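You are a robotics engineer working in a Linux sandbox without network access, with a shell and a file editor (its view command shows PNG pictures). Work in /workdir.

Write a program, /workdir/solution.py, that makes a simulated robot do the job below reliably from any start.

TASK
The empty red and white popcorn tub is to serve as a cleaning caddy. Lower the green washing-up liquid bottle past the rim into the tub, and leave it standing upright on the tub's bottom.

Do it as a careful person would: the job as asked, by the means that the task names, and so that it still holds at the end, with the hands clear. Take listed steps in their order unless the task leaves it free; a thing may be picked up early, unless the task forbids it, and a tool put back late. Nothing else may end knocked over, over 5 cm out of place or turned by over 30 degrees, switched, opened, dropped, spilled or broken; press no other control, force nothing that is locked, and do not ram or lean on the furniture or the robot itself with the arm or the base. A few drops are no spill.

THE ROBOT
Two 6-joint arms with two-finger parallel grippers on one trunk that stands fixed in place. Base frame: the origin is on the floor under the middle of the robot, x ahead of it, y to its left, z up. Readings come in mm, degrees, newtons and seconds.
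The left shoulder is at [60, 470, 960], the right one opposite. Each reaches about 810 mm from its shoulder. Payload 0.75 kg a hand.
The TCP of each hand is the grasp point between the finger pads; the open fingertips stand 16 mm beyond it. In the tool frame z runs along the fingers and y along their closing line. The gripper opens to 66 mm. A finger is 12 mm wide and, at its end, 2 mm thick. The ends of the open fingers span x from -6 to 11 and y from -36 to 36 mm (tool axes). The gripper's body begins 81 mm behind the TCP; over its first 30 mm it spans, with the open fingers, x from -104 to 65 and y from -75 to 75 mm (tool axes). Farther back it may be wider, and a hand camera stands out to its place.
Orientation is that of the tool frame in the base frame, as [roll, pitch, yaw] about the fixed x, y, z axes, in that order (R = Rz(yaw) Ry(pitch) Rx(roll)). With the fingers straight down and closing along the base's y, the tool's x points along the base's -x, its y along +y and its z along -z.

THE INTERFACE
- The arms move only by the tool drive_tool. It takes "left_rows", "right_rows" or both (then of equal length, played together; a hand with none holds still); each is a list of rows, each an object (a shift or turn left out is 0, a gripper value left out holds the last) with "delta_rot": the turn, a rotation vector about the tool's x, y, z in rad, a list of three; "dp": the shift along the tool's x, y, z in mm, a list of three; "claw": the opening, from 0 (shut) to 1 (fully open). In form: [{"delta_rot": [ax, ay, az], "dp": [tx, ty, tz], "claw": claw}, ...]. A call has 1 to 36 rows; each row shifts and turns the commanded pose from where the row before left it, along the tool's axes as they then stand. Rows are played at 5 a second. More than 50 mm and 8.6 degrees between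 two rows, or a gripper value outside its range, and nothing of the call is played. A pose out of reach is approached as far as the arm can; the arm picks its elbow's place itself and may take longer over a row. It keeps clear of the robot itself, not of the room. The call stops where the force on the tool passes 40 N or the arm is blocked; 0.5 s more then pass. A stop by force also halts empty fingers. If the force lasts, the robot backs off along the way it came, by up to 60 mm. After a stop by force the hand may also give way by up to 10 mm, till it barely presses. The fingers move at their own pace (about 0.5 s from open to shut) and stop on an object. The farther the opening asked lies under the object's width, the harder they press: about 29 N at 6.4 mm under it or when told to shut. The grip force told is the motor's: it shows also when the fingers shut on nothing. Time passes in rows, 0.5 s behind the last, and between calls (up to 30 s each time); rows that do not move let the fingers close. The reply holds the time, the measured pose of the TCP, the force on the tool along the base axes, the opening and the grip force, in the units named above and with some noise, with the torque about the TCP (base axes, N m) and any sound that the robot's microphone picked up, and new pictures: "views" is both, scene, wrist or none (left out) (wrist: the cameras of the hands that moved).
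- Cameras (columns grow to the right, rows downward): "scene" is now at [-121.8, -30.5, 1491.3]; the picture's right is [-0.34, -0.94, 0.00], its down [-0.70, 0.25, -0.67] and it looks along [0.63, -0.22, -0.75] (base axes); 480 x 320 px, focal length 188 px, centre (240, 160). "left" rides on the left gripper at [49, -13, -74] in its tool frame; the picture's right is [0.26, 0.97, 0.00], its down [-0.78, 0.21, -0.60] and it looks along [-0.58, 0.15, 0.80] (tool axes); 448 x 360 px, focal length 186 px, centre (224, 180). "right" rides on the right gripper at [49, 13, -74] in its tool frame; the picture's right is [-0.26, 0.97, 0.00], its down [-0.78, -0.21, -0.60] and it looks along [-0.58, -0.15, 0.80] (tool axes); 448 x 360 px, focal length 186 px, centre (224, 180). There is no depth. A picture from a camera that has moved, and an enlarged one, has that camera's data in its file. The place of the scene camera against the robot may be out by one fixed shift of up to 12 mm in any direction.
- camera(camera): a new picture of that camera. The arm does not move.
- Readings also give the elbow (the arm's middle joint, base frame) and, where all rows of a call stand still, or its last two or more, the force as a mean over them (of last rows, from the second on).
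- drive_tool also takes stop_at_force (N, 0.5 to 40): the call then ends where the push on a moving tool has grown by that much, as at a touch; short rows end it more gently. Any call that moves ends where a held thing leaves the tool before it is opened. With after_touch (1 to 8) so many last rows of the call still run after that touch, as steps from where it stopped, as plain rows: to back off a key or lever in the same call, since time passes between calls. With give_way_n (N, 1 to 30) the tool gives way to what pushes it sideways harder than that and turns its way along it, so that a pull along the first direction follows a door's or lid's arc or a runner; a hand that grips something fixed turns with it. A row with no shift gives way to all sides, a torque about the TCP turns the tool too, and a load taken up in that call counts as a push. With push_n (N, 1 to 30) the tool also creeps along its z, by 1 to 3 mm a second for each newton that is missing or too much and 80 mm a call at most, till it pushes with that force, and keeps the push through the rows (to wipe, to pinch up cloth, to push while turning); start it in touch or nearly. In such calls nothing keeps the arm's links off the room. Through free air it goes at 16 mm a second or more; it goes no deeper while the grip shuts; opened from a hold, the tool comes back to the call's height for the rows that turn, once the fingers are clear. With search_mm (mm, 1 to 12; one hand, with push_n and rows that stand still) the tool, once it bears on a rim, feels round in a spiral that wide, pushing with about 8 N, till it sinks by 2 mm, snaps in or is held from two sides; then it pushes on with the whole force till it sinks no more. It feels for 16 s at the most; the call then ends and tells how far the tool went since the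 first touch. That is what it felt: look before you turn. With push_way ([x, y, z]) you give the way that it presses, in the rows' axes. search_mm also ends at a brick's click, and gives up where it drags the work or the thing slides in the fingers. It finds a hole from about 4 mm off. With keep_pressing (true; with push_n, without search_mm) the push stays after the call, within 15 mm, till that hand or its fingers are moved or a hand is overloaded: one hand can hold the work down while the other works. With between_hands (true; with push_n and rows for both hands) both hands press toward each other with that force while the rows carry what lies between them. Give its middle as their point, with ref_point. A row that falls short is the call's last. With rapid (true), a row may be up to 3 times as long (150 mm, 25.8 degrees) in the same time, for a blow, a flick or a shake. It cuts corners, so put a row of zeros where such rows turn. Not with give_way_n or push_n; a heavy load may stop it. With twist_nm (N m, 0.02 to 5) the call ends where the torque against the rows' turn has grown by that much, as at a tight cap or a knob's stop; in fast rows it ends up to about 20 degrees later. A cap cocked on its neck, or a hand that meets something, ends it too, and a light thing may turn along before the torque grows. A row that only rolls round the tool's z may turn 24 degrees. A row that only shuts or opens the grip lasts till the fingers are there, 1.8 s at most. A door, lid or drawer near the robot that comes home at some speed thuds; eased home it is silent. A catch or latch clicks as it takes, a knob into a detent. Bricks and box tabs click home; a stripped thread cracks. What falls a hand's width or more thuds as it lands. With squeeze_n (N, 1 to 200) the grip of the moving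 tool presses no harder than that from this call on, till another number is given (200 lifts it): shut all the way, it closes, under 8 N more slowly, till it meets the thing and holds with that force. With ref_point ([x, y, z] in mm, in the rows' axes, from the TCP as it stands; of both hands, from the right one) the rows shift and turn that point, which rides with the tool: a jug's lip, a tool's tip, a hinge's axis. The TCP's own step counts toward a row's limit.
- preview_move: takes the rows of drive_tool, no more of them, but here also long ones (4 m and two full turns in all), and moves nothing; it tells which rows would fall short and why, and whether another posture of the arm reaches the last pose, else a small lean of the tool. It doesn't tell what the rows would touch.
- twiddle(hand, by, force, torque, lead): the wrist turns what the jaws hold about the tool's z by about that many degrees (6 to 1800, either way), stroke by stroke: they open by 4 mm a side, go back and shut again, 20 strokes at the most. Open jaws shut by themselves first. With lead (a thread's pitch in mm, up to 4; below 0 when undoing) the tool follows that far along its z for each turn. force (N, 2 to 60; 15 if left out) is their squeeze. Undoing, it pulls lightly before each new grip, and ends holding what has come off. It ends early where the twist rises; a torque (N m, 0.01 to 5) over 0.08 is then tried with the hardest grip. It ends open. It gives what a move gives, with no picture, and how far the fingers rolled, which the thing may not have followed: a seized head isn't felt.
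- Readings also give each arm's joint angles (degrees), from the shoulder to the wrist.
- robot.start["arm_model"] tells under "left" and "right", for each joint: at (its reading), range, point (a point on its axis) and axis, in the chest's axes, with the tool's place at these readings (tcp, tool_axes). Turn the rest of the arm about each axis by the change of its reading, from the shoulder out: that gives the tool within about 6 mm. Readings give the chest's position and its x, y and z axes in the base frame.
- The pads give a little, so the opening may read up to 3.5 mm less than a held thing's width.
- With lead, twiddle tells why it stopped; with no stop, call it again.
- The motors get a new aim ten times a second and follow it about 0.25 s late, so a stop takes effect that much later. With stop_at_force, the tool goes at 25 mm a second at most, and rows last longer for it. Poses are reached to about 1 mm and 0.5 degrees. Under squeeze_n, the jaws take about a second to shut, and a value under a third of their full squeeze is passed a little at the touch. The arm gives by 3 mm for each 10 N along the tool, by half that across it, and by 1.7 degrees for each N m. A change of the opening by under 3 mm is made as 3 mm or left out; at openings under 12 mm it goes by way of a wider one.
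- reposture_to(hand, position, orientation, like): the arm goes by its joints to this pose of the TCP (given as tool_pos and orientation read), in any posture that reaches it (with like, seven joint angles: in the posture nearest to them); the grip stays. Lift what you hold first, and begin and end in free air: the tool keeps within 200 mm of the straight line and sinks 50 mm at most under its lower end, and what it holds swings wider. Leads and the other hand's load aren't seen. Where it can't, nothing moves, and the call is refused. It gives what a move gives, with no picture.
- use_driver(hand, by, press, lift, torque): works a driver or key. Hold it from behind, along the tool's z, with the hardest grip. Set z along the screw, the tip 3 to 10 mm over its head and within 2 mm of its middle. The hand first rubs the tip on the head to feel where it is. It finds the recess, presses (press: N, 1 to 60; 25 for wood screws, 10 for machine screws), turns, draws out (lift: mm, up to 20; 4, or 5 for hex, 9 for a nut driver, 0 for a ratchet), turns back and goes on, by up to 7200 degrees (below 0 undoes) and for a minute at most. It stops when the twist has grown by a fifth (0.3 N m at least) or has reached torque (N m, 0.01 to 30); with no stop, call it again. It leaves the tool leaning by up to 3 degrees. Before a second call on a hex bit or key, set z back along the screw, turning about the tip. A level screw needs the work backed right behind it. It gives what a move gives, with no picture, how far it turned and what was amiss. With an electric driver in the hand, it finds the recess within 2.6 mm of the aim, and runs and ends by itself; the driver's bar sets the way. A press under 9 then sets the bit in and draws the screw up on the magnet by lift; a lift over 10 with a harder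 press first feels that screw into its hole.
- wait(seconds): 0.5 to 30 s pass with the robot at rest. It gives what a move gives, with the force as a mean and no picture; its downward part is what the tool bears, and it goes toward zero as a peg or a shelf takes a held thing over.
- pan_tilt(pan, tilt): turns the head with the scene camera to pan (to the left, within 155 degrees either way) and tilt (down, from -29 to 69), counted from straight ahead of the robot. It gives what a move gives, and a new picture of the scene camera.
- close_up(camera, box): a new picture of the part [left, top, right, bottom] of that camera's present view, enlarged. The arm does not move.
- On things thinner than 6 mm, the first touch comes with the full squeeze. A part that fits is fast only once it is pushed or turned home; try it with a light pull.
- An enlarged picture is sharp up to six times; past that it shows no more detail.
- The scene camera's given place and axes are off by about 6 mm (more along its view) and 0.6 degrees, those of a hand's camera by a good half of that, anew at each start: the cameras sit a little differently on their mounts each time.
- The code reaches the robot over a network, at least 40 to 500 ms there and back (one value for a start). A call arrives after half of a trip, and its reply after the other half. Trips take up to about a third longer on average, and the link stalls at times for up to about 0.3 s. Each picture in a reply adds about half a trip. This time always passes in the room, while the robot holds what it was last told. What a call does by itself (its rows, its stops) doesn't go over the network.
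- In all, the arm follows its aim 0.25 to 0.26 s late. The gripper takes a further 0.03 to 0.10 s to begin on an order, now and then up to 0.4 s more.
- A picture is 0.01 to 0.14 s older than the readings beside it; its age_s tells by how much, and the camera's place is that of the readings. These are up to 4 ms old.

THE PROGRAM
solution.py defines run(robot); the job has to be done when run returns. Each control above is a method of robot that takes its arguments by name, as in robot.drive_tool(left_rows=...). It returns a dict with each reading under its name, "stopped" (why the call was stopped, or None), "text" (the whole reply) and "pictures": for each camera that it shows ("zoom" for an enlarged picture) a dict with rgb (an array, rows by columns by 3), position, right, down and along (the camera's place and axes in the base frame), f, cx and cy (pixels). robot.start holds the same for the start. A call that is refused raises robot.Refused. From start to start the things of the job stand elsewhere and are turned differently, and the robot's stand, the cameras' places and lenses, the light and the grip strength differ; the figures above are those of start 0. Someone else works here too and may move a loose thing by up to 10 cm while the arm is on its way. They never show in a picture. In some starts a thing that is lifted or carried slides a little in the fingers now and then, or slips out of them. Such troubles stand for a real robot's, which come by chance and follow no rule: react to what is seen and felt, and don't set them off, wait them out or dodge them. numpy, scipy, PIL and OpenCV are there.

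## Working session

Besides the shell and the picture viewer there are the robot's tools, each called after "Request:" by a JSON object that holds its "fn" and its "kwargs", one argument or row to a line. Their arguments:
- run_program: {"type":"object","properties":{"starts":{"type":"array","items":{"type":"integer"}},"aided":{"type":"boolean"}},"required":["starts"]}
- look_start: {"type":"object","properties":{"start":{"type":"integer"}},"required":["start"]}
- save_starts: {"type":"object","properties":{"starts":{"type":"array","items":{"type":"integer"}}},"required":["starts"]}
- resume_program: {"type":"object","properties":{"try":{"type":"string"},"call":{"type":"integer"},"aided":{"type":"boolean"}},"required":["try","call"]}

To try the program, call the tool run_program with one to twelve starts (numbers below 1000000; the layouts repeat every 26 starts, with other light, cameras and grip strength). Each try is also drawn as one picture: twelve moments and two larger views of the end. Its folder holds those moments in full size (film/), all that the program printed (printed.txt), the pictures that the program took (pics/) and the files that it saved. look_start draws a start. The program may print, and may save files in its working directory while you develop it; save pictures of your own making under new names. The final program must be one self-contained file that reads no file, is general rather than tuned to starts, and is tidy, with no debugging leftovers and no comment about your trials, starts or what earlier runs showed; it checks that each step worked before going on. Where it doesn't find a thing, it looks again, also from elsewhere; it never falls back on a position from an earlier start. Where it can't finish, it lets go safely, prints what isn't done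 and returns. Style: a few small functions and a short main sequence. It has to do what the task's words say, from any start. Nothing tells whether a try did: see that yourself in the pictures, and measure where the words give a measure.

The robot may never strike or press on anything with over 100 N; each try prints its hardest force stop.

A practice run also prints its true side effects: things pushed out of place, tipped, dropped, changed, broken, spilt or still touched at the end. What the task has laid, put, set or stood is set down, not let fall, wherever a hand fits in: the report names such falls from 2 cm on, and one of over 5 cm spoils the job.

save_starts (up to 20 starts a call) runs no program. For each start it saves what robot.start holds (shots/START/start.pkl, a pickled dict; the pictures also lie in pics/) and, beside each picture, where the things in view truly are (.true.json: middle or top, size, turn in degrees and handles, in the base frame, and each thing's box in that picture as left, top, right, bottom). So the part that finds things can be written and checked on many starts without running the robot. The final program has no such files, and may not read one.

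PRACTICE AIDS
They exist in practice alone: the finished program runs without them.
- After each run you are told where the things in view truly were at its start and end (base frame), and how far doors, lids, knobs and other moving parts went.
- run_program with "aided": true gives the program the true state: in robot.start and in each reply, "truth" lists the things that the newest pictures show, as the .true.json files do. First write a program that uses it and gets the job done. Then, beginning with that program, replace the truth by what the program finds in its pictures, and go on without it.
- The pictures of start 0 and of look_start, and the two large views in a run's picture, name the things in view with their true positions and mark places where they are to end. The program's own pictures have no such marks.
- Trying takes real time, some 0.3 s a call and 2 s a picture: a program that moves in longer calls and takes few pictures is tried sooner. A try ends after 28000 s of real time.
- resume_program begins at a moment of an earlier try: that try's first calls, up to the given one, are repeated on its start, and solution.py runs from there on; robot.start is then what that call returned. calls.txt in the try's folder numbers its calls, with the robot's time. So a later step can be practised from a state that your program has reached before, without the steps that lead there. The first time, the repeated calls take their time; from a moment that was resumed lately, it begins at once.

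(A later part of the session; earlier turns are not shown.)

Request:
{"fn": "run_program", "kwargs": {
  "starts": [0,5],
  "aided": true
}}

```text
start 0: the program ran to its end; ended at 3 s after 6 calls; force stops 0; side effects: none; picture: runs/004_start0/film.png
truly, at the start (base frame, mm): washing-up liquid middle [446.0, -256.0, 809.0], turned -140.0 degrees; maraca middle [484.0, -564.0, 999.0], turned -81.0 degrees; lamp pull chain middle [518.0, 135.0, 954.0], slid to -0.0 (shut 0.0, open 20.0); table lamp shade middle [522.0, 169.0, 1117.0], turned to -0.0 degrees (shut 0.0, open 360.0); table lamp middle [522.0, 153.0, 935.0], turned -90.0 degrees; popcorn tub middle [505.0, -72.0, 765.0], turned -175.0 degrees; ceramic cactus ornament middle [485.0, -521.0, 710.0], turned -90.0 degrees; tall glass middle [462.0, -660.0, 750.0], turned -90.0 degrees; colouring book middle [532.0, -557.0, 1288.0], turned -90.0 degrees; colouring book cover middle [532.0, -557.0, 1293.0], turned to -0.0 degrees (shut 0.0, open 175.0); potted cactus middle [632.0, -692.0, 1034.0], turned -90.0 degrees; picture frame middle [597.0, -655.0, 740.0], turned -114.0 degrees; top chest drawer middle [472.0, -12.0, 563.0], slid to 0.0 (shut 0.0, open 190.0)
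truly, at the end (base frame, mm): washing-up liquid middle [446.0, -256.0, 809.0], turned -140.0 degrees; maraca middle [484.0, -564.0, 999.0], turned -81.0 degrees; lamp pull chain middle [518.0, 135.0, 954.0], slid to -0.0 (shut 0.0, open 20.0); table lamp shade middle [522.0, 169.0, 1117.0], turned to -0.0 degrees (shut 0.0, open 360.0); table lamp middle [522.0, 153.0, 935.0], turned -90.0 degrees; popcorn tub middle [505.0, -72.0, 765.0], turned -175.0 degrees; maraca middle [562.0, -667.0, 999.0], turned -88.0 degrees; ceramic cactus ornament middle [485.0, -521.0, 710.0], turned -90.0 degrees; drinking straw middle [471.0, -661.0, 763.0], turned -90.0 degrees; tall glass middle [462.0, -660.0, 750.0], turned -90.0 degrees; colouring book middle [532.0, -557.0, 1288.0], turned -90.0 degrees; colouring book cover middle [532.0, -557.0, 1293.0], turned to -0.0 degrees (shut 0.0, open 175.0); potted cactus middle [632.0, -692.0, 1034.0], turned -90.0 degrees; picture frame middle [597.0, -655.0, 740.0], turned -114.0 degrees; top chest drawer middle [472.0, -12.0, 563.0], slid to 0.0 (shut 0.0, open 190.0)
truly, parts that move: lamp pull chain slides from 0 (shut) to 20 (open) mm: -0 at the start, -0 to -0 on the way, -0 at the end; table lamp shade turns from 0 (shut) to 360 (open) degrees: -0 at the start, -0 to -0 on the way, -0 at the end; colouring book cover turns from 0 (shut) to 175 (open) degrees: -0 at the start, -0 to -0 on the way, -0 at the end; top chest drawer slides from 0 (shut) to 190 (open) mm: 0 at the start, 0 to 0 on the way, 0 at the end
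mm and 0.0 degrees; no clear posture reaches the last pose from here)', 'truth': [{'name': 'washing-up liquid', 'centre': [446.0, -256.0, 809.0], 'size': [78.0, 50.0, 225.0], 'yaw': -140.0, 'tilt': 0, 'foot_top_z': [697.0, 922.0]}, {'name': 'maraca', 'centre': [484.0, -564.0, 999.0], 'size': [201.0, 70.0, 67.0], 'yaw': -81.0, 'tilt': 10, 'foot_top_z': [949.0, 1049.0]}, {'name': 'lamp pull chain', 'centre': [518.0, 135.0, 954.0], 'handles': [[518.0, 135.0, 910.0]], 'moves': 'slides', 'axis': [0.0, 0.0, -1.0], 'now': -0.0, 'shut_open': [0.0, 20.0]}, {'name': 'table lamp shade', 'centre': [522.0, 169.0, 1117.0], 'moves': 'turns', 'axis': [0.0, -0.01, 1.0], 'pivot': [522.0, 171.0, 1024.0], 'now': -0.0, 'shut_open': [0.0, 360.0]}, {'name': 'table lamp', 'centre': [522.0, 153.0, 935.0], 'size': [152.0, 152.0, 475.0], 'yaw': -90.0, 'tilt': 0, 'foot_top_z': [697.0, 1172.0]}, {'name': 'popcorn tub', 'centre': [505.0, -72.0, 765.0], 'size': [160.0, 156.0, 135.0], 'yaw': -175.0, 'tilt': 0, 'foot_top_z': [697.0, 832.0]}, {'name': 'maraca', 'centre': [562.0, -667.0, 999.0], 'size': [201.0, 70.0, 67.0], 'yaw': -88.0, 'tilt': 10, 'foot_top_z': [948.0, 1049.0]}, {'name': 'ceramic cactus ornament', 'centre': [485.0, -521.0, 710.0], 'size': [100.0, 100.0, 86.0], 'yaw': -90.0, 'tilt': 0, 'foot_top_z': [667.0, 753.0]}, {'name': 'drinking straw', 'centre': [471.0, -661.0, 763.0], 'size': [7.0, 7.0, 180.0], 'yaw': -90.0, 'tilt': 22, 'foot_top_z': [678.0, 847.0]}, {'name': 'tall glass', 'centre': [462.0, -660.0, 750.0], 'size': [89.0, 87.0, 166.0], 'yaw': -90.0, 'tilt': 0, 'foot_top_z': [667.0, 833.0]}, {'name': 'colouring book', 'centre': [532.0, -557.0, 1288.0], 'size': [215.0, 225.0, 9.0], 'yaw': -90.0, 'tilt': 0, 'foot_top_z': [1283.0, 1292.0]}, {'name': 'colouring book cover', 'centre': [532.0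, -557.0, 1293.0], 'handles': [[532.0, -665.0, 1293.0]], 'moves': 'turns', 'axis': [-1.0, 0.0, 0.0], 'pivot': [532.0, -450.0, 1293.0], 'now': -0.0, 'shut_open': [0.0, 175.0]}, {'name': 'potted cactus', 'centre': [632.0, -692.0, 1034.0], 'size': [62.0, 62.0, 118.0], 'yaw': -90.0, 'tilt': 0, 'foot_top_z': [975.0, 1093.0]}, {'name': 'picture frame', 'centre': [597.0, -655.0, 740.0], 'size': [190.0, 81.0, 147.0], 'yaw': -114.0, 'tilt': 0, 'foot_top_z': [667.0, 814.0]}, {'name': 'top chest drawer', 'centre': [472.0, -12.0, 563.0], 'handles': [[366.0, -156.0, 575.0], [366.0, 138.0, 575.0]], 'moves': 'slides', 'axis': [-1.0, 0.0, 0.0], 'now': 0.0, 'shut_open': [0.0, 190.0]}], 'pictures': {}}

start 5: the program ran to its end; ended at 2 s after 6 calls; force stops 0; side effects: none; picture: runs/004_start5/film.png
truly, at the start (base frame, mm): washing-up liquid middle [485.0, -173.0, 809.0], turned 31.0 degrees; lamp pull chain middle [568.0, 235.0, 954.0], slid to -0.0 (shut 0.0, open 20.0); table lamp middle [572.0, 253.0, 935.0], turned -90.0 degrees; table lamp shade middle [572.0, 270.0, 1117.0], turned to -0.0 degrees (shut 0.0, open 360.0); maraca middle [534.0, -464.0, 999.0], turned -81.0 degrees; popcorn tub middle [535.0, 47.0, 765.0], turned -156.0 degrees; maraca middle [612.0, -567.0, 999.0], turned -88.0 degrees; colouring book middle [582.0, -457.0, 1288.0], turned -90.0 degrees; top chest drawer middle [522.0, 88.0, 563.0], slid to 0.0 (shut 0.0, open 190.0); colouring book cover middle [582.0, -457.0, 1293.0], turned to -0.0 degrees (shut 0.0, open 175.0); ceramic cactus ornament middle [535.0, -421.0, 710.0], turned -90.0 degrees
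truly, at the end (base frame, mm): washing-up liquid middle [485.0, -173.0, 809.0], turned 31.0 degrees; lamp pull chain middle [568.0, 235.0, 954.0], slid to -0.0 (shut 0.0, open 20.0); table lamp middle [572.0, 253.0, 935.0], turned -90.0 degrees; table lamp shade middle [572.0, 270.0, 1117.0], turned to -0.0 degrees (shut 0.0, open 360.0); maraca middle [534.0, -464.0, 999.0], turned -81.0 degrees; popcorn tub middle [535.0, 47.0, 765.0], turned -156.0 degrees; colouring book middle [582.0, -457.0, 1288.0], turned -90.0 degrees; top chest drawer middle [522.0, 88.0, 563.0], slid to 0.0 (shut 0.0, open 190.0); colouring book cover middle [582.0, -457.0, 1293.0], turned to -0.0 degrees (shut 0.0, open 175.0); ceramic cactus ornament middle [535.0, -421.0, 710.0], turned -90.0 degrees
truly, parts that move: lamp pull chain slides from 0 (shut) to 20 (open) mm: -0 at the start, -0 to -0 on the way, -0 at the end; table lamp shade turns from 0 (shut) to 360 (open) degrees: -0 at the start, -0 to -0 on the way, -0 at the end; top chest drawer slides from 0 (shut) to 190 (open) mm: 0 at the start, 0 to 0 on the way, 0 at the end; colouring book cover turns from 0 (shut) to 175 (open) degrees: -0 at the start, -0 to -0 on the way, -0 at the end
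'axis': [-1.0, 0.0, 0.0], 'now': 0.0, 'shut_open': [0.0, 190.0]}, {'name': 'colouring book cover', 'centre': [582.0, -457.0, 1293.0], 'handles': [[582.0, -565.0, 1293.0]], 'moves': 'turns', 'axis': [-1.0, 0.0, 0.0], 'pivot': [582.0, -350.0, 1293.0], 'now': -0.0, 'shut_open': [0.0, 175.0]}, {'name': 'ceramic cactus ornament', 'centre': [535.0, -421.0, 710.0], 'size': [100.0, 100.0, 86.0], 'yaw': -90.0, 'tilt': 0, 'foot_top_z': [667.0, 753.0]}], 'pictures': {}}
{'stopped': None, 'text': 'right hand would fall short: row 1 (row 1: the arm is stretched; short by 423.0 mm and 0.0 degrees; no clear posture reaches the last pose from here)', 'right hand would fall short': 'row 1 (row 1: the arm is stretched; short by 423.0 mm and 0.0 degrees; no clear posture reaches the last pose from here)', 'truth': [{'name': 'washing-up liquid', 'centre': [485.0, -173.0, 809.0], 'size': [78.0, 50.0, 225.0], 'yaw': 31.0, 'tilt': 0, 'foot_top_z': [697.0, 922.0]}, {'name': 'lamp pull chain', 'centre': [568.0, 235.0, 954.0], 'handles': [[568.0, 235.0, 910.0]], 'moves': 'slides', 'axis': [0.0, 0.0, -1.0], 'now': -0.0, 'shut_open': [0.0, 20.0]}, {'name': 'table lamp', 'centre': [572.0, 253.0, 935.0], 'size': [152.0, 152.0, 475.0], 'yaw': -90.0, 'tilt': 0, 'foot_top_z': [697.0, 1172.0]}, {'name': 'table lamp shade', 'centre': [572.0, 270.0, 1117.0], 'moves': 'turns', 'axis': [0.0, -0.01, 1.0], 'pivot': [572.0, 271.0, 1024.0], 'now': -0.0, 'shut_open': [0.0, 360.0]}, {'name': 'maraca', 'centre': [534.0, -464.0, 999.0], 'size': [201.0, 70.0, 67.0], 'yaw': -81.0, 'tilt': 10, 'foot_top_z': [949.0, 1049.0]}, {'name': 'popcorn tub', 'centre': [535.0, 47.0, 765.0], 'size': [160.0, 156.0, 135.0], 'yaw': -156.0, 'tilt': 0, 'foot_top_z': [697.0, 832.0]}, {'name': 'colouring book', 'centre': [582.0, -457.0,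 1288.0], 'size': [215.0, 225.0, 9.0], 'yaw': -90.0, 'tilt': 0, 'foot_top_z': [1283.0, 1292.0]}, {'name': 'top chest drawer', 'centre': [522.0, 88.0, 563.0], 'handles': [[416.0, -56.0, 575.0], [416.0, 238.0, 575.0]], 'moves': 'slides', 'axis': [-1.0, 0.0, 0.0], 'now': 0.0, 'shut_open': [0.0, 190.0]}, {'name': 'colouring book cover', 'centre': [582.0, -457.0, 1293.0], 'handles': [[582.0, -565.0, 1293.0]], 'moves': 'turns', 'axis': [-1.0, 0.0, 0.0], 'pivot': [582.0, -350.0, 1293.0], 'now': -0.0, 'shut_open': [0.0, 175.0]}, {'name': 'ceramic cactus ornament', 'centre': [535.0, -421.0, 710.0], 'size': [100.0, 100.0, 86.0], 'yaw': -90.0, 'tilt': 0, 'foot_top_z': [667.0, 753.0]}], 'pictures': {}}
```

```bash
cd /workdir; ls runs/004_start0 runs/004_start0/pics runs/004_start0/film; cut -c1-400 runs/004_start0/printed.txt; cat runs/004_start0/calls.txt | cut -c1-200; python3 - <<'E'
import cv2,glob,numpy as np
rows=[]
for r in ['004_start0','004_start5']:
    fs=sorted(glob.glob(f'runs/{r}/pics/*zoom*.png'))
    ims=[cv2.imread(f) for f in fs]; print([i.shape for i in ims])
    rows.append(np.hstack([cv2.resize(i,(int(i.shape[1]*480/i.shape[0]),480)) for i in ims]))
cv2.imwrite('pics/z.png',np.vstack(rows))
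E
```

```text
runs/004_start0:
calls.txt
film
film.png
pics
printed.txt
solution.py

runs/004_start0/film:
00_0s.png
01_0s.png
02_0s.png
03_1s.png
04_1s.png
05_1s.png
06_1s.png
07_1s.png
08_1s.png
09_3s.png
10_3s.png
11_3s.png

runs/004_start0/pics:
000_left.json
000_left.png
000_right.json
000_right.png
000_scene.json
000_scene.png
001_scene.json
001_scene.png
002_zoom.json
002_zoom.png
003_zoom.json
003_zoom.png
004_zoom.json
004_zoom.png
{'position': array([-114.5,  -16.2, 1496.4]), 'right': array([-0.1722, -0.9851,  0.    ]), 'down': array([-0.6969,  0.1218, -0.7068]), 'along': array([ 0.6962, -0.1217, -0.7075]), 'f': 1001.4, 'cx': 90.7, 'cy': 90.7, 'age_s': 0.024, 'rgb': (320, 480, 3)}
{'position': array([-114.5,  -16.2, 1496.4]), 'right': array([-0.1722, -0.9851,  0.    ]), 'down': array([-0.6969,  0.1218, -0.7068]), 'along': array([ 0.6962, -0.1217, -0.7075]), 'f': 1001.4, 'cx': 298.7, 'cy': 80.0, 'age_s': 0.037, 'rgb': (320, 480, 3)}
2.00 times; it has an f, cx and cy of its own {'position': array([-114.5,  -16.2, 1496.4]), 'right': array([-0.1722, -0.9851,  0.    ]), 'down': array([-0.6969,  0.1218, -0.7068]), 'along': array([ 0.6962, -0.1217, -0.7075]), 'f': 375.5, 'cx': 240.0, 'cy': 200.0, 'age_s': 0.05, 'rgb': (320, 480, 3)}
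{'stopped': None, 'text': 'every row is in reach', 'every row is in reach': '', 'truth': [{'name': 'washing-up liquid', 'centre': [446.0, -256.0, 809.0], 'size': [78.0, 50.0, 225.0], 'yaw': -140.0, 'tilt': 0, 'foot_top_z': [697.0, 922.0]}, {'name': 'maraca', 'centre': [484.0, -564.0, 999.0], 'size': [201.0, 70.0, 67.0], 'yaw': -81.0, 'tilt': 10, 'foot_top_z': [949.0, 1049.0]}, {'name': 'lamp pull 
{'stopped': None, 'text': 'right hand would fall short: row 1 (row 1: the arm is stretched; short by 359.0 mm and 0.0 degrees; no clear posture reaches the last pose from here)', 'right hand would fall short': 'row 1 (row 1: the arm is stretched; short by 359.0 mm and 0.0 degrees; no clear posture reaches the last pose from here)', 'truth': [{'name': 'washing-up liquid', 'centre': [446.0, -256.0, 
1 1.2 s pan_tilt
2 1.5 s close_up
3 1.8 s close_up
4 2.0 s close_up
5 2.3 s preview_move
6 2.5 s preview_move
[(320, 480, 3), (320, 480, 3), (320, 480, 3)]
[(320, 480, 3), (320, 480, 3), (320, 480, 3)]
```

View /workdir/pics/z.png

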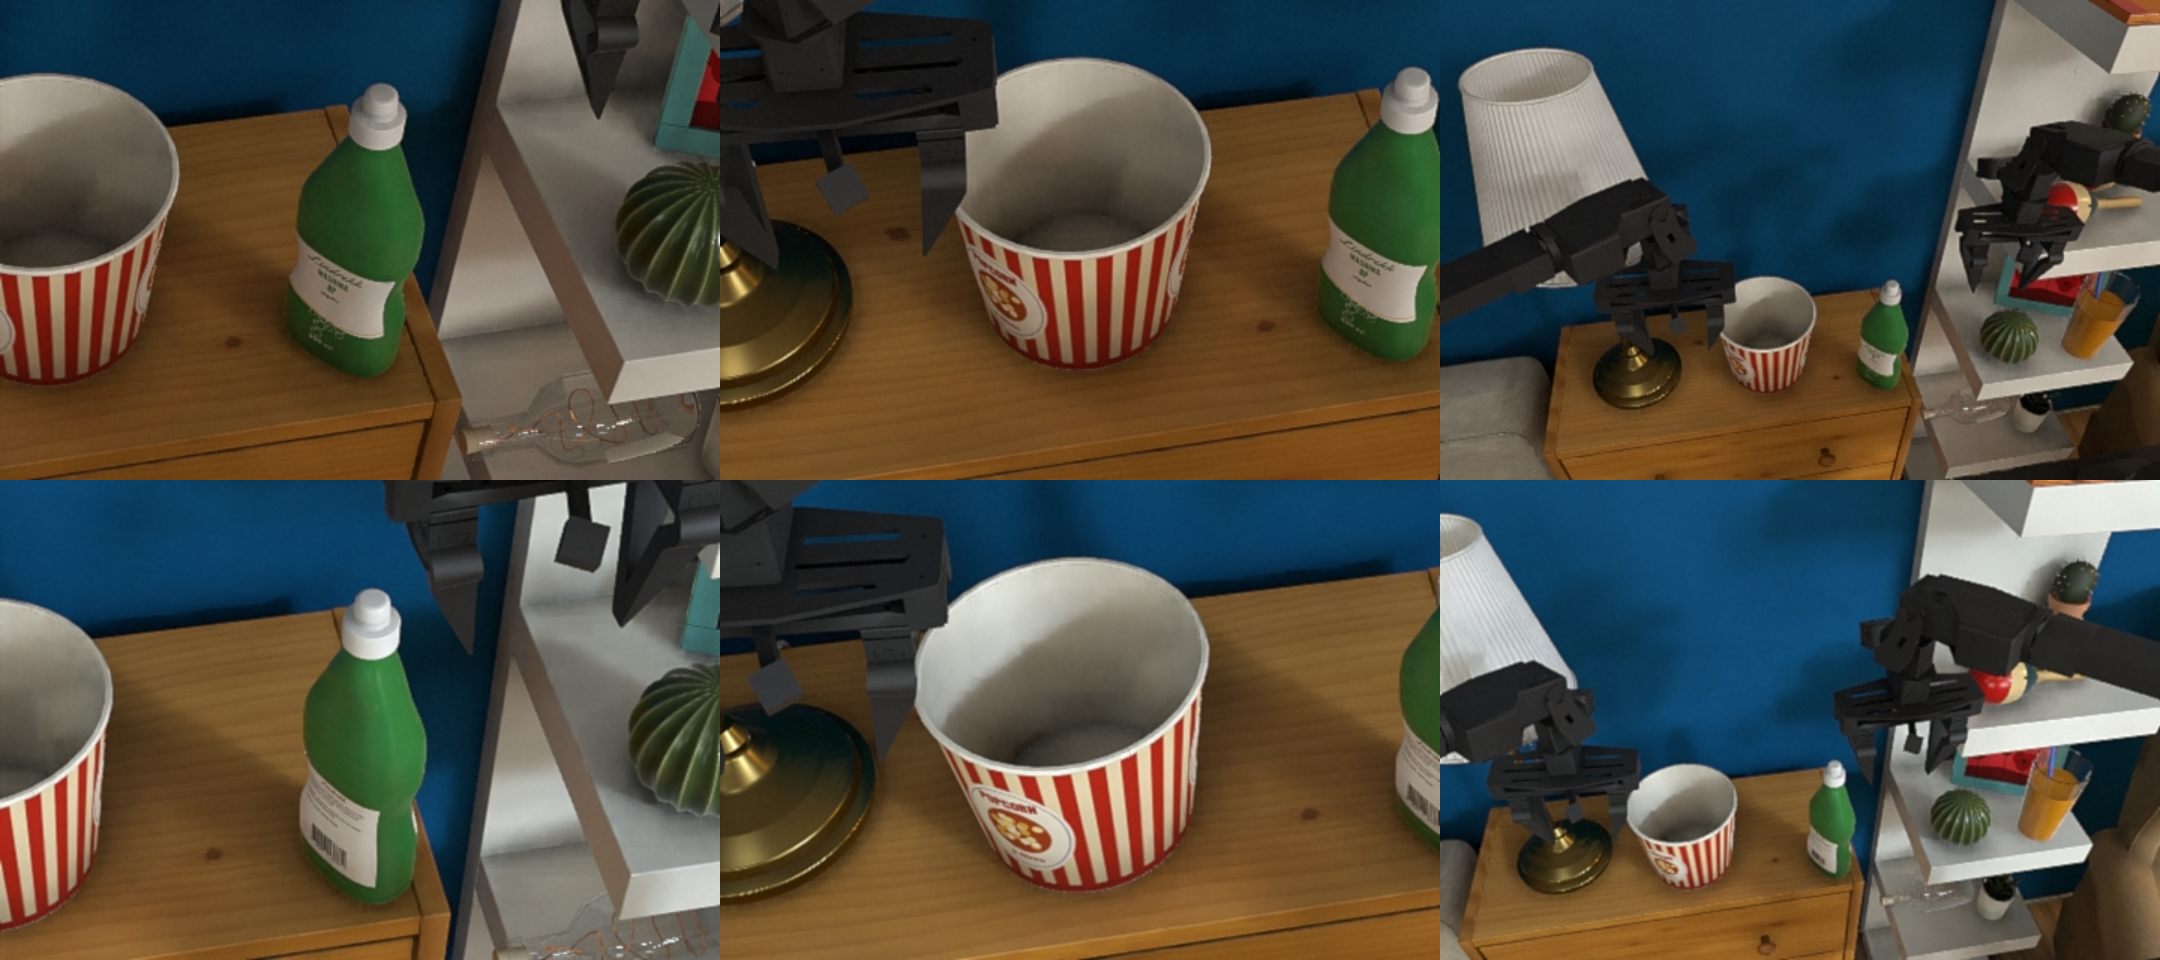

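View /workdir/runs/004_start0/film.png

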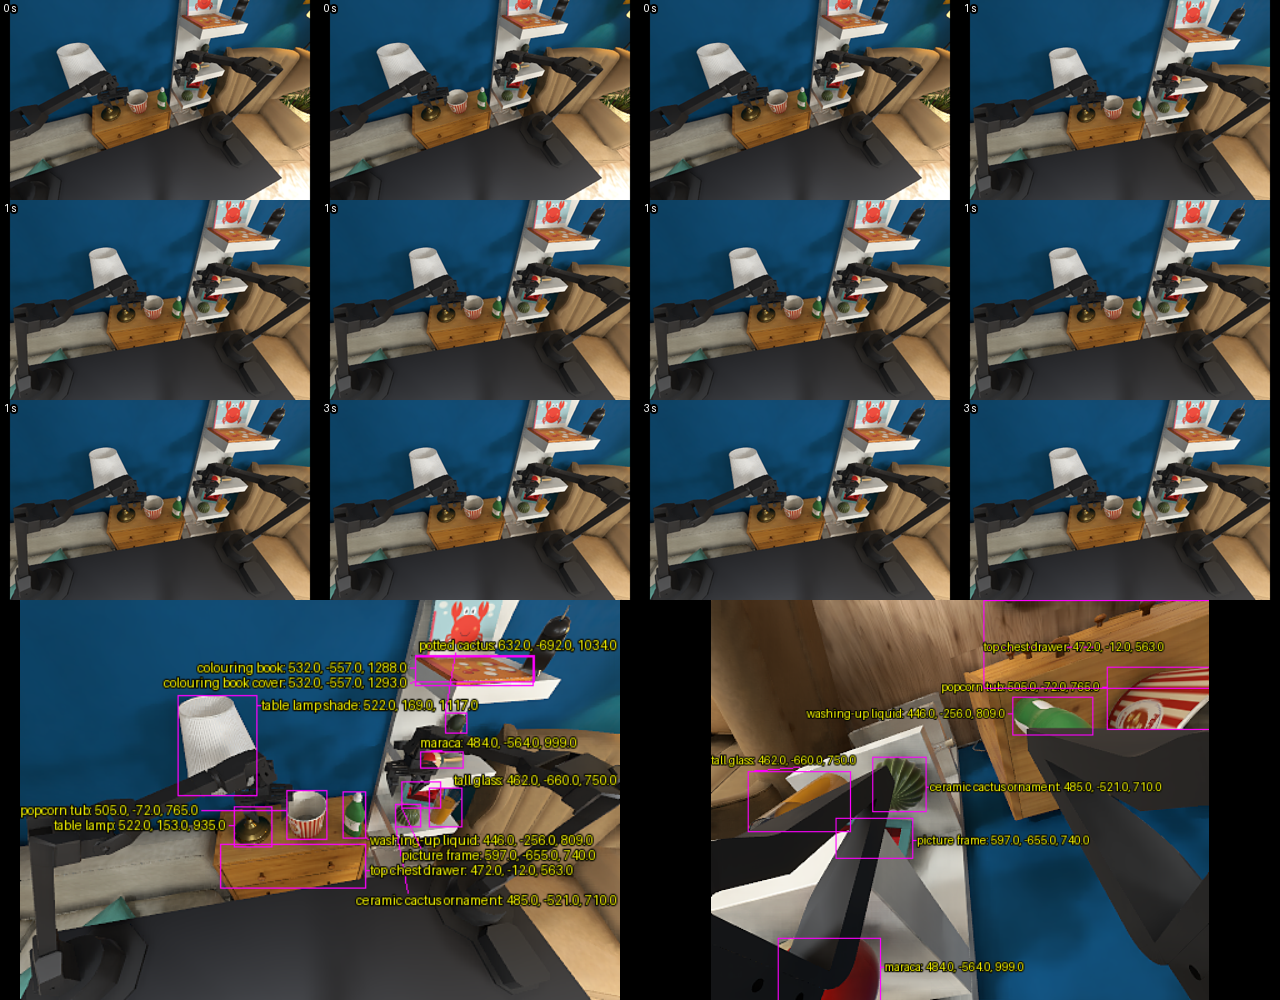

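```bash
cd /workdir; cat > solution.py <<'E'
import numpy as np, pickle
from scipy.spatial.transform import Rotation as Rot
SH={'right':np.array([60.,-470.]),'left':np.array([60.,470.])}
def pose(r,h): return np.array(r[h+'_tool_pos']),Rot.from_euler('xyz',r[h+'_orientation'],degrees=True)
def ori(az,ph):
    z=np.array([np.cos(ph)*np.cos(az),np.cos(ph)*np.sin(az),-np.sin(ph)]); y=np.array([-np.sin(az),np.cos(az),0])
    return Rot.from_matrix(np.c_[np.cross(y,z),y,z])
def inplane(p,ph,h='right'):
    d=p[:2]-SH[h]; return ori(np.arctan2(d[1],d[0]),np.radians(ph))
class B:
    def __init__(s,robot): s.robot=robot; s.r=robot.start
    def move(s,h,p1,R1,step=30,rstep=6,claw=None,**kw):
        p0,R0=pose(s.r,h); rv=(R0.inv()*R1).as_rotvec()
        n=max(1,int(np.ceil(max(np.linalg.norm(p1-p0)/step,np.degrees(np.linalg.norm(rv))/rstep))))
        rows=[]
        for i in range(n):
            R=R0*Rot.from_rotvec(rv*i/n)
            row={'dp':R.inv().apply((p1-p0)/n).tolist(),'delta_rot':(rv/n).tolist()}
            if claw is not None: row['claw']=claw
            rows.append(row)
        s.r=s.robot.drive_tool(**{h+'_rows':rows},**kw)
        p,R=pose(s.r,h)
        print(h,'t',s.r['time_s'],'err',(p-p1).round(1),round(np.degrees((R.inv()*R1).magnitude()),1),s.r['stopped'],s.r[h+'_joint angles'],s.r[h+'_contact_force'],s.r[h+'_finger_gap'])
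        return s.r
def proj(p,X):
    d=np.array(X)-p['position']; z=d@p['along']
    return p['cx']+p['f']*(d@p['right'])/z, p['cy']+p['f']*(d@p['down'])/z
def run(robot):
    b=B(robot); log=[]
    T={t['name']:t for t in robot.start['truth'] if 'centre' in t}
    bot=np.array(T['washing-up liquid']['centre'])
    p,R=pose(b.r,'left'); b.move('left',np.array([260,p[1]+30,1000]),R)
    b.move('left',np.array([260,330,1000.]),R)
    p,R=pose(b.r,'right'); q=np.array([320,p[1]+30,1020]); b.move('right',q,inplane(q,90))
    u=np.r_[bot[:2]-SH['right'],0]; r=np.linalg.norm(u); u/=r
    cap=bot+[0,0,95]
    for back,dz,ph in [(150,120,60),(120,60,40),(120,-40,36),(60,40,22),(40,0,22)]:
        q=cap-back*u+[0,0,dz]
        rr=b.move('right',q,inplane(q,ph),views='both')
        pic=rr['pictures']['right']; x,y=proj(pic,cap)
        z=robot.close_up(camera='right',box=[int(max(0,x-56)),int(max(0,y-45)),int(x+56),int(y+45)])
        log.append((dict(rr),dict(z)))
    pickle.dump(log,open('log.pkl','wb'))
    print(b.r['text'])
E
```

```text
(no output)
```

Request:
{"fn": "run_program", "kwargs": {
  "starts": [2,3],
  "aided": true
}}

```text
start 2: the program ran to its end; ended at 14 s after 13 calls; force stops 0; side effects: none; picture: runs/005_start2/film.png
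truly, at the start (base frame, mm): washing-up liquid middle [552.0, -138.0, 809.0], turned 172.0 degrees; maraca middle [584.0, -464.0, 999.0], turned -81.0 degrees; lamp pull chain middle [618.0, 235.0, 954.0], slid to -0.0 (shut 0.0, open 20.0); popcorn tub middle [550.0, 34.0, 765.0], turned -97.0 degrees; table lamp shade middle [622.0, 269.0, 1117.0], turned to -0.0 degrees (shut 0.0, open 360.0); table lamp middle [622.0, 253.0, 935.0], turned -90.0 degrees; maraca middle [662.0, -567.0, 999.0], turned -88.0 degrees; colouring book middle [632.0, -457.0, 1288.0], turned -90.0 degrees; colouring book cover middle [632.0, -457.0, 1293.0], turned to -0.0 degrees (shut 0.0, open 175.0)
truly, at the end (base frame, mm): washing-up liquid middle [552.0, -138.0, 809.0], turned 172.0 degrees; popcorn tub middle [550.0, 34.0, 765.0], turned -97.0 degrees; maraca middle [584.0, -464.0, 999.0], turned -81.0 degrees; ceramic cactus ornament middle [585.0, -421.0, 710.0], turned -90.0 degrees; lamp pull chain middle [618.0, 235.0, 954.0], slid to -0.0 (shut 0.0, open 20.0); table lamp shade middle [622.0, 269.0, 1117.0], turned to -0.0 degrees (shut 0.0, open 360.0); maraca middle [662.0, -567.0, 999.0], turned -88.0 degrees; top chest drawer middle [572.0, 88.0, 563.0], slid to 0.0 (shut 0.0, open 190.0); table lamp middle [622.0, 253.0, 935.0], turned -90.0 degrees; tall glass middle [562.0, -560.0, 750.0], turned -90.0 degrees
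truly, parts that move: lamp pull chain slides from 0 (shut) to 20 (open) mm: -0 at the start, -0 to -0 on the way, -0 at the end; table lamp shade turns from 0 (shut) to 360 (open) degrees: -0 at the start, -0 to -0 on the way, -0 at the end; colouring book cover turns from 0 (shut) to 175 (open) degrees: -0 at the start, -0 to -0 on the way, -0 at the end; top chest drawer slides from 0 (shut) to 190 (open) mm: 0 at the start, 0 to 0 on the way, 0 at the end
left t 1.4 err [ 3.  -0.2 -4.8] 0.9 None [60.8, 13.0, 0.0, 85.4, 0.0, 83.4, 60.7] [10.0, -16.3, 4.5] 66.0
left t 3.5 err [-3.9 -4.7  2.4] 1.3 None [36.0, -20.7, 0.0, 122.2, 0.5, 78.5, 35.9] [9.4, -6.9, 3.8] 66.0
right t 6.0 err [ 2.5  1.6 -5.7] 1.0 None [48.0, 7.3, 0.0, 89.6, -0.3, 84.1, 0.5] [12.8, 13.7, 4.8] 66.0
right t 7.8 err [-3.1  0.9 -0.9] 1.1 None [33.9, -1.7, 0.0, 104.2, 1.3, 48.2, -1.3] [12.6, 9.0, 3.9] 66.0
right t 9.3 err [ 3.6 -0.6 14.2] 1.9 None [33.9, 0.8, 0.0, 120.8, -3.5, 6.6, 3.7] [2.7, 0.4, 6.7] 66.0
right t 10.9 err [-0.3  0.1  2.2] 0.4 None [33.9, 16.5, 0.0, 129.1, -1.3, -19.4, 0.9] [3.2, 2.2, 6.1] 66.0
right t 12.6 err [ -4.4  -4.4 -14.7] 1.3 None [33.8, 16.5, 0.0, 121.3, -0.4, -24.4, 0.2] [-7.6, -6.3, 0.0] 66.0
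right t 13.8 err [-0.3 -0.   6.7] 0.5 None [34.0, 23.2, 0.0, 116.3, 0.0, -27.8, 0.2] [-9.9, -8.0, 4.8] 66.0
time_s: 13.8
left_tool_pos: [256.2, 326.2, 1002.2]
left_orientation: [-179.6, -0.3, -179.9]
left_contact_force: [9.6, -8.7, 2.6]
left_torque: [-0.24, -0.24, 0.09]
left_finger_gap: 66.0
left_grip_force: 0.1
left_joint angles: [35.8, -20.8, 0.0, 122.3, 0.5, 78.5, 35.8]
left_elbow: [19.1, 500.1, 1262.0]
right_tool_pos: [518.5, -160.4, 910.7]
right_orientation: [179.4, 68.4, -146.7]
right_contact_force: [-9.9, -8.0, 4.8]
right_torque: [-0.3, 0.25, 0.1]
right_finger_gap: 66.0
right_grip_force: 0.0
right_joint angles: [34.0, 23.2, 0.0, 116.3, 0.0, -27.8, 0.2]
right_elbow: [203.0, -373.0, 1211.9]
right joints allow a turn about the tool's z of: [170.0, -170.0]
chest position: [-0.1, -0.1, 959.9]
chest axes: [[1.0, 0.0, 0.0], [0.0, 1.0, 0.0], [0.0, 0.0, 1.0]]
head pan, tilt: [-22.6, 45.4]

start 3: the program ran to its end; ended at 20 s after 13 calls; force stops 0; side effects: none; picture: runs/005_start3/film.png
truly, at the start (base frame, mm): washing-up liquid middle [568.0, -143.0, 809.0], turned -85.0 degrees; maraca middle [534.0, -464.0, 999.0], turned -81.0 degrees; lamp pull chain middle [568.0, 235.0, 954.0], slid to -0.0 (shut 0.0, open 20.0); table lamp shade middle [572.0, 270.0, 1117.0], turned to -0.0 degrees (shut 0.0, open 360.0); popcorn tub middle [528.0, 50.0, 765.0], turned 5.0 degrees; ceramic cactus ornament middle [535.0, -421.0, 710.0], turned -90.0 degrees; maraca middle [612.0, -567.0, 999.0], turned -88.0 degrees; table lamp middle [572.0, 253.0, 935.0], turned -90.0 degrees; drinking straw middle [521.0, -561.0, 763.0], turned -90.0 degrees; tall glass middle [512.0, -560.0, 750.0], turned -90.0 degrees; colouring book middle [582.0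, -457.0, 1288.0], turned -90.0 degrees; colouring book cover middle [582.0, -457.0, 1293.0], turned to -0.0 degrees (shut 0.0, open 175.0)
truly, at the end (base frame, mm): washing-up liquid middle [568.0, -143.0, 809.0], turned -85.0 degrees; maraca middle [534.0, -464.0, 999.0], turned -81.0 degrees; popcorn tub middle [528.0, 50.0, 765.0], turned 5.0 degrees; ceramic cactus ornament middle [535.0, -421.0, 710.0], turned -90.0 degrees; lamp pull chain middle [568.0, 235.0, 954.0], slid to -0.0 (shut 0.0, open 20.0); table lamp shade middle [572.0, 270.0, 1117.0], turned to -0.0 degrees (shut 0.0, open 360.0); maraca middle [612.0, -567.0, 999.0], turned -88.0 degrees; table lamp middle [572.0, 253.0, 935.0], turned -90.0 degrees; picture frame middle [648.0, -554.0, 740.0], turned -114.0 degrees; tall glass middle [512.0, -560.0, 750.0], turned -90.0 degrees; top chest drawer middle [522.0, 88.0, 563.0], slid to 0.0 (shut 0.0, open 190.0); potted cactus middle [682.0, -592.0, 1034.0], turned -90.0 degrees
truly, parts that move: lamp pull chain slides from 0 (shut) to 20 (open) mm: -0 at the start, -0 to -0 on the way, -0 at the end; table lamp shade turns from 0 (shut) to 360 (open) degrees: -0 at the start, -0 to -0 on the way, -0 at the end; colouring book cover turns from 0 (shut) to 175 (open) degrees: -0 at the start, -0 to -0 on the way, -0 at the end; top chest drawer slides from 0 (shut) to 190 (open) mm: 0 at the start, 0 to 0 on the way, 0 at the end
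left t 1.5 err [ 2.5 -1.1 -5.7] 0.9 None [60.7, 12.5, 0.0, 86.4, -0.1, 82.9, 60.7] [8.5, -15.1, 3.3] 66.0
left t 4.0 err [-0.4 -2.5  1.6] 1.3 None [35.0, -20.4, 0.0, 122.1, 0.7, 78.3, 34.9] [9.3, -7.0, 1.5] 66.0
right t 6.5 err [ 1.1 -1.3 -8.4] 1.5 None [44.6, 2.8, 0.0, 96.0, -0.3, 82.7, 0.5] [0.2, 0.7, -8.5] 66.0
right t 8.6 err [-2.1  3.1  6.3] 0.7 None [33.0, 0.0, 0.0, 100.9, 0.8, 49.0, -0.7] [9.4, 7.2, 4.0] 66.0
right t 11.3 err [ 2.4 -0.1 10.8] 1.4 None [32.7, 2.9, 0.0, 118.7, -2.8, 7.1, 2.9] [0.6, 2.0, 6.2] 66.0
right t 14.0 err [0.7 3.6 1.3] 0.3 None [33.2, 18.3, 0.0, 126.3, 0.7, -18.8, -0.4] [2.6, 3.9, 6.1] 66.0
right t 16.6 err [ -3.4  -3.5 -17.8] 2.2 None [32.6, 18.4, 0.0, 118.2, -0.5, -22.4, 0.3] [-2.4, -2.4, -2.8] 66.0
right t 18.8 err [ 1.1 -0.6 12.4] 1.1 None [32.6, 24.0, 0.0, 113.7, -0.4, -26.8, 0.5] [-7.8, -7.0, 4.8] 66.0
time_s: 18.8
left_tool_pos: [259.1, 328.6, 1001.4]
left_orientation: [-179.4, -0.3, -179.8]
left_contact_force: [8.7, -7.1, 0.8]
left_torque: [-0.16, -0.45, 0.03]
left_finger_gap: 66.0
left_grip_force: 0.1
left_joint angles: [34.8, -20.6, 0.0, 122.2, 0.7, 78.3, 34.8]
left_elbow: [18.9, 497.9, 1262.0]
right_tool_pos: [535.5, -165.3, 916.4]
right_orientation: [179.2, 69.1, -148.1]
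right_contact_force: [-7.8, -7.0, 4.8]
right_torque: [-0.25, 0.37, 0.07]
right_finger_gap: 66.0
right_grip_force: 0.2
right_joint angles: [32.6, 24.0, 0.0, 113.7, -0.4, -26.8, 0.5]
right_elbow: [209.0, -375.0, 1210.0]
right joints allow a turn about the tool's z of: [170.0, -170.0]
chest position: [0.1, 0.0, 960.1]
chest axes: [[1.0, 0.0, 0.0], [0.0, 1.0, 0.0], [0.0, 0.0, 1.0]]
head pan, tilt: [0.8, 48.2]
```

```bash
cd /workdir; cat > mont.py <<'E'
import cv2,glob,sys,numpy as np
def mont(fs,out,cols=4,w=448,h=360):
    ims=[]
    for f in fs:
        i=cv2.imread(f); s=min(w/i.shape[1],h/i.shape[0]); i=cv2.resize(i,None,fx=s,fy=s,interpolation=cv2.INTER_AREA)
        c=np.zeros((h,w,3),np.uint8); c[:i.shape[0],:i.shape[1]]=i[:h,:w]
        cv2.putText(c,'/'.join(f.split('/')[-3::2]),(3,14),0,0.45,(0,255,255),1); ims.append(c)
    while len(ims)%cols: ims.append(ims[0]*0)
    cv2.imwrite(out,np.vstack([np.hstack(ims[i:i+cols]) for i in range(0,len(ims),cols)]))
if __name__=='__main__':
    mont(sys.argv[3:],'pics/m.png',int(sys.argv[1]),int(sys.argv[2]),int(int(sys.argv[2])*0.8))
E
ls runs/005_start2/ runs/005_start2/pics | tr '\n' ' '; python3 mont.py 5 400 $(ls runs/005_start2/pics/*right.png | tail -5) runs/005_start2/pics/*zoom.png $(ls runs/005_start3/pics/*right.png | tail -5) runs/005_start3/pics/*zoom.png
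```

```text
runs/005_start2/: calls.txt film film.png log.pkl pics printed.txt solution.py  runs/005_start2/pics: 000_left.json 000_left.png 000_right.json 000_right.png 000_scene.json 000_scene.png 005_right.json 005_right.png 005_scene.json 005_scene.png 006_zoom.json 006_zoom.png 007_right.json 007_right.png 007_scene.json 007_scene.png 008_zoom.json 008_zoom.png 009_right.json 009_right.png 009_scene.json 009_scene.png 010_zoom.json 010_zoom.png 011_right.json 011_right.png 011_scene.json 011_scene.png 012_zoom.json 012_zoom.png 013_right.json 013_right.png 013_scene.json 013_scene.png 014_zoom.json 014_zoom.png 
```

View /workdir/pics/m.png

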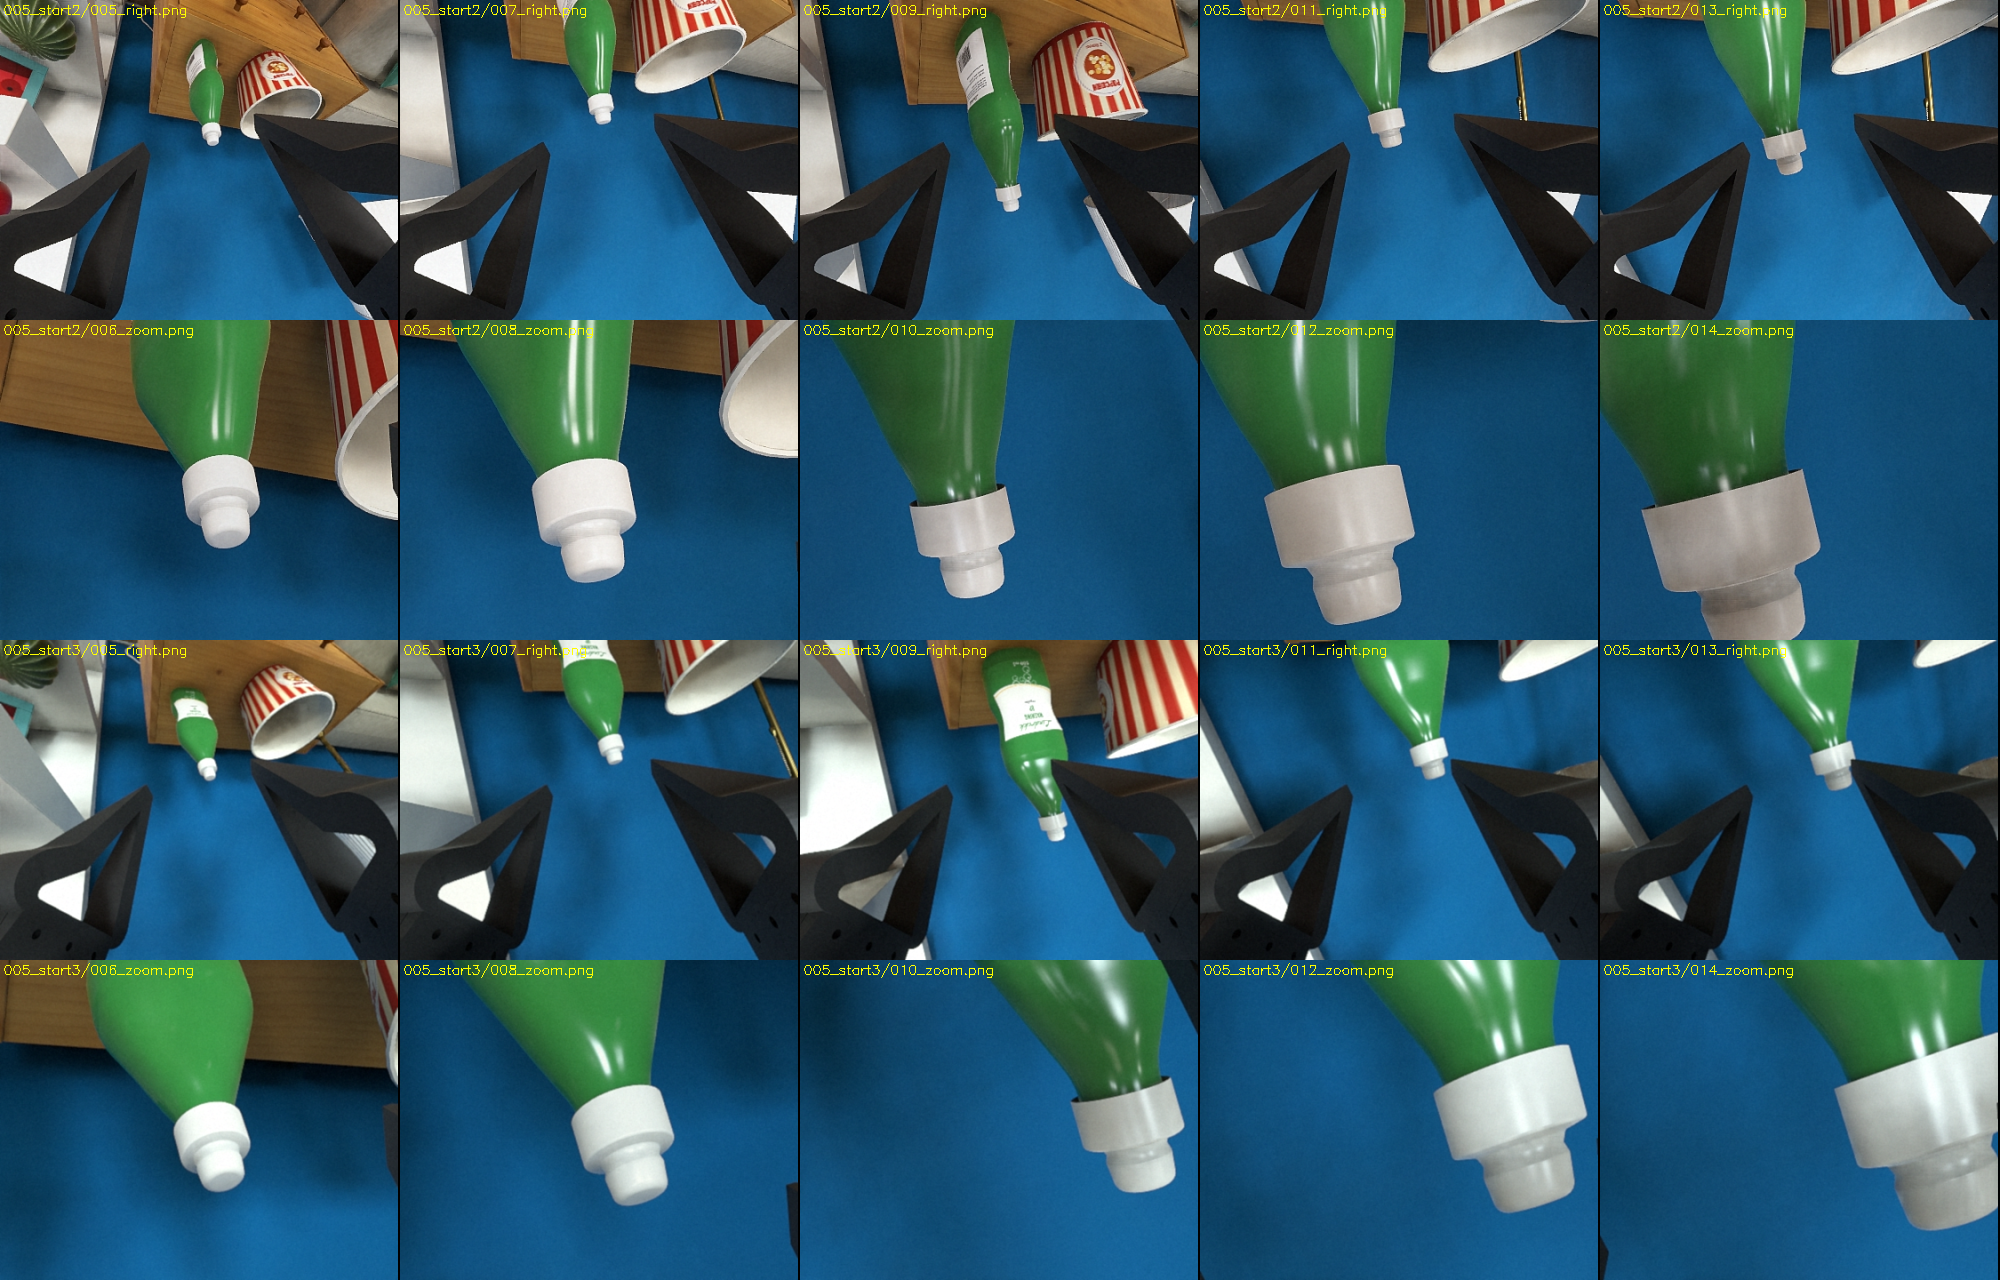

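```bash
cd /workdir; cat > rect.py <<'E'
import pickle,numpy as np,cv2
def proj(p,X):
    d=np.asarray(X)-p['position']; z=d@p['along']
    return np.stack([p['cx']+p['f']*(d@p['right'])/z, p['cy']+p['f']*(d@p['down'])/z],-1)
out=[]
for s,c in((2,[552,-138]),(3,[568,-143])):
    L=pickle.load(open(f'runs/005_start{s}/log.pkl','rb'))
    for k,cam in((2,'right'),(0,'right'),(4,'right'),(2,'scene')):
        p=L[k][0]['pictures'][cam]
        u=np.r_[c-p['position'][:2],0]; u/=np.linalg.norm(u); rt=np.array([u[1],-u[0],0])
        a,z=np.meshgrid(np.arange(-60,60,.5),np.arange(950,670,-.5))
        X=np.r_[c,0]+a[...,None]*rt+z[...,None]*[0,0,1]
        q=proj(p,X).astype(np.float32)-.5
        im=cv2.remap(p['rgb'],q[...,0],q[...,1],cv2.INTER_CUBIC)
        im[:,120]=(255,255,0)
        for zz in(697,922): im[int((950-zz)*2)]=(255,255,0)
        out.append(im)
    print([t for t in L[-1][0]['truth'] if 'wash' in t['name']])
cv2.imwrite('pics/m.png',np.hstack(out)[...,::-1])
E
python3 rect.py
```

```text
[{'name': 'washing-up liquid', 'centre': [552.0, -138.0, 809.0], 'size': [78.0, 50.0, 225.0], 'yaw': 172.0, 'tilt': 0, 'foot_top_z': [697.0, 922.0]}]
[{'name': 'washing-up liquid', 'centre': [568.0, -143.0, 809.0], 'size': [78.0, 50.0, 225.0], 'yaw': -85.0, 'tilt': 0, 'foot_top_z': [697.0, 922.0]}]
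```

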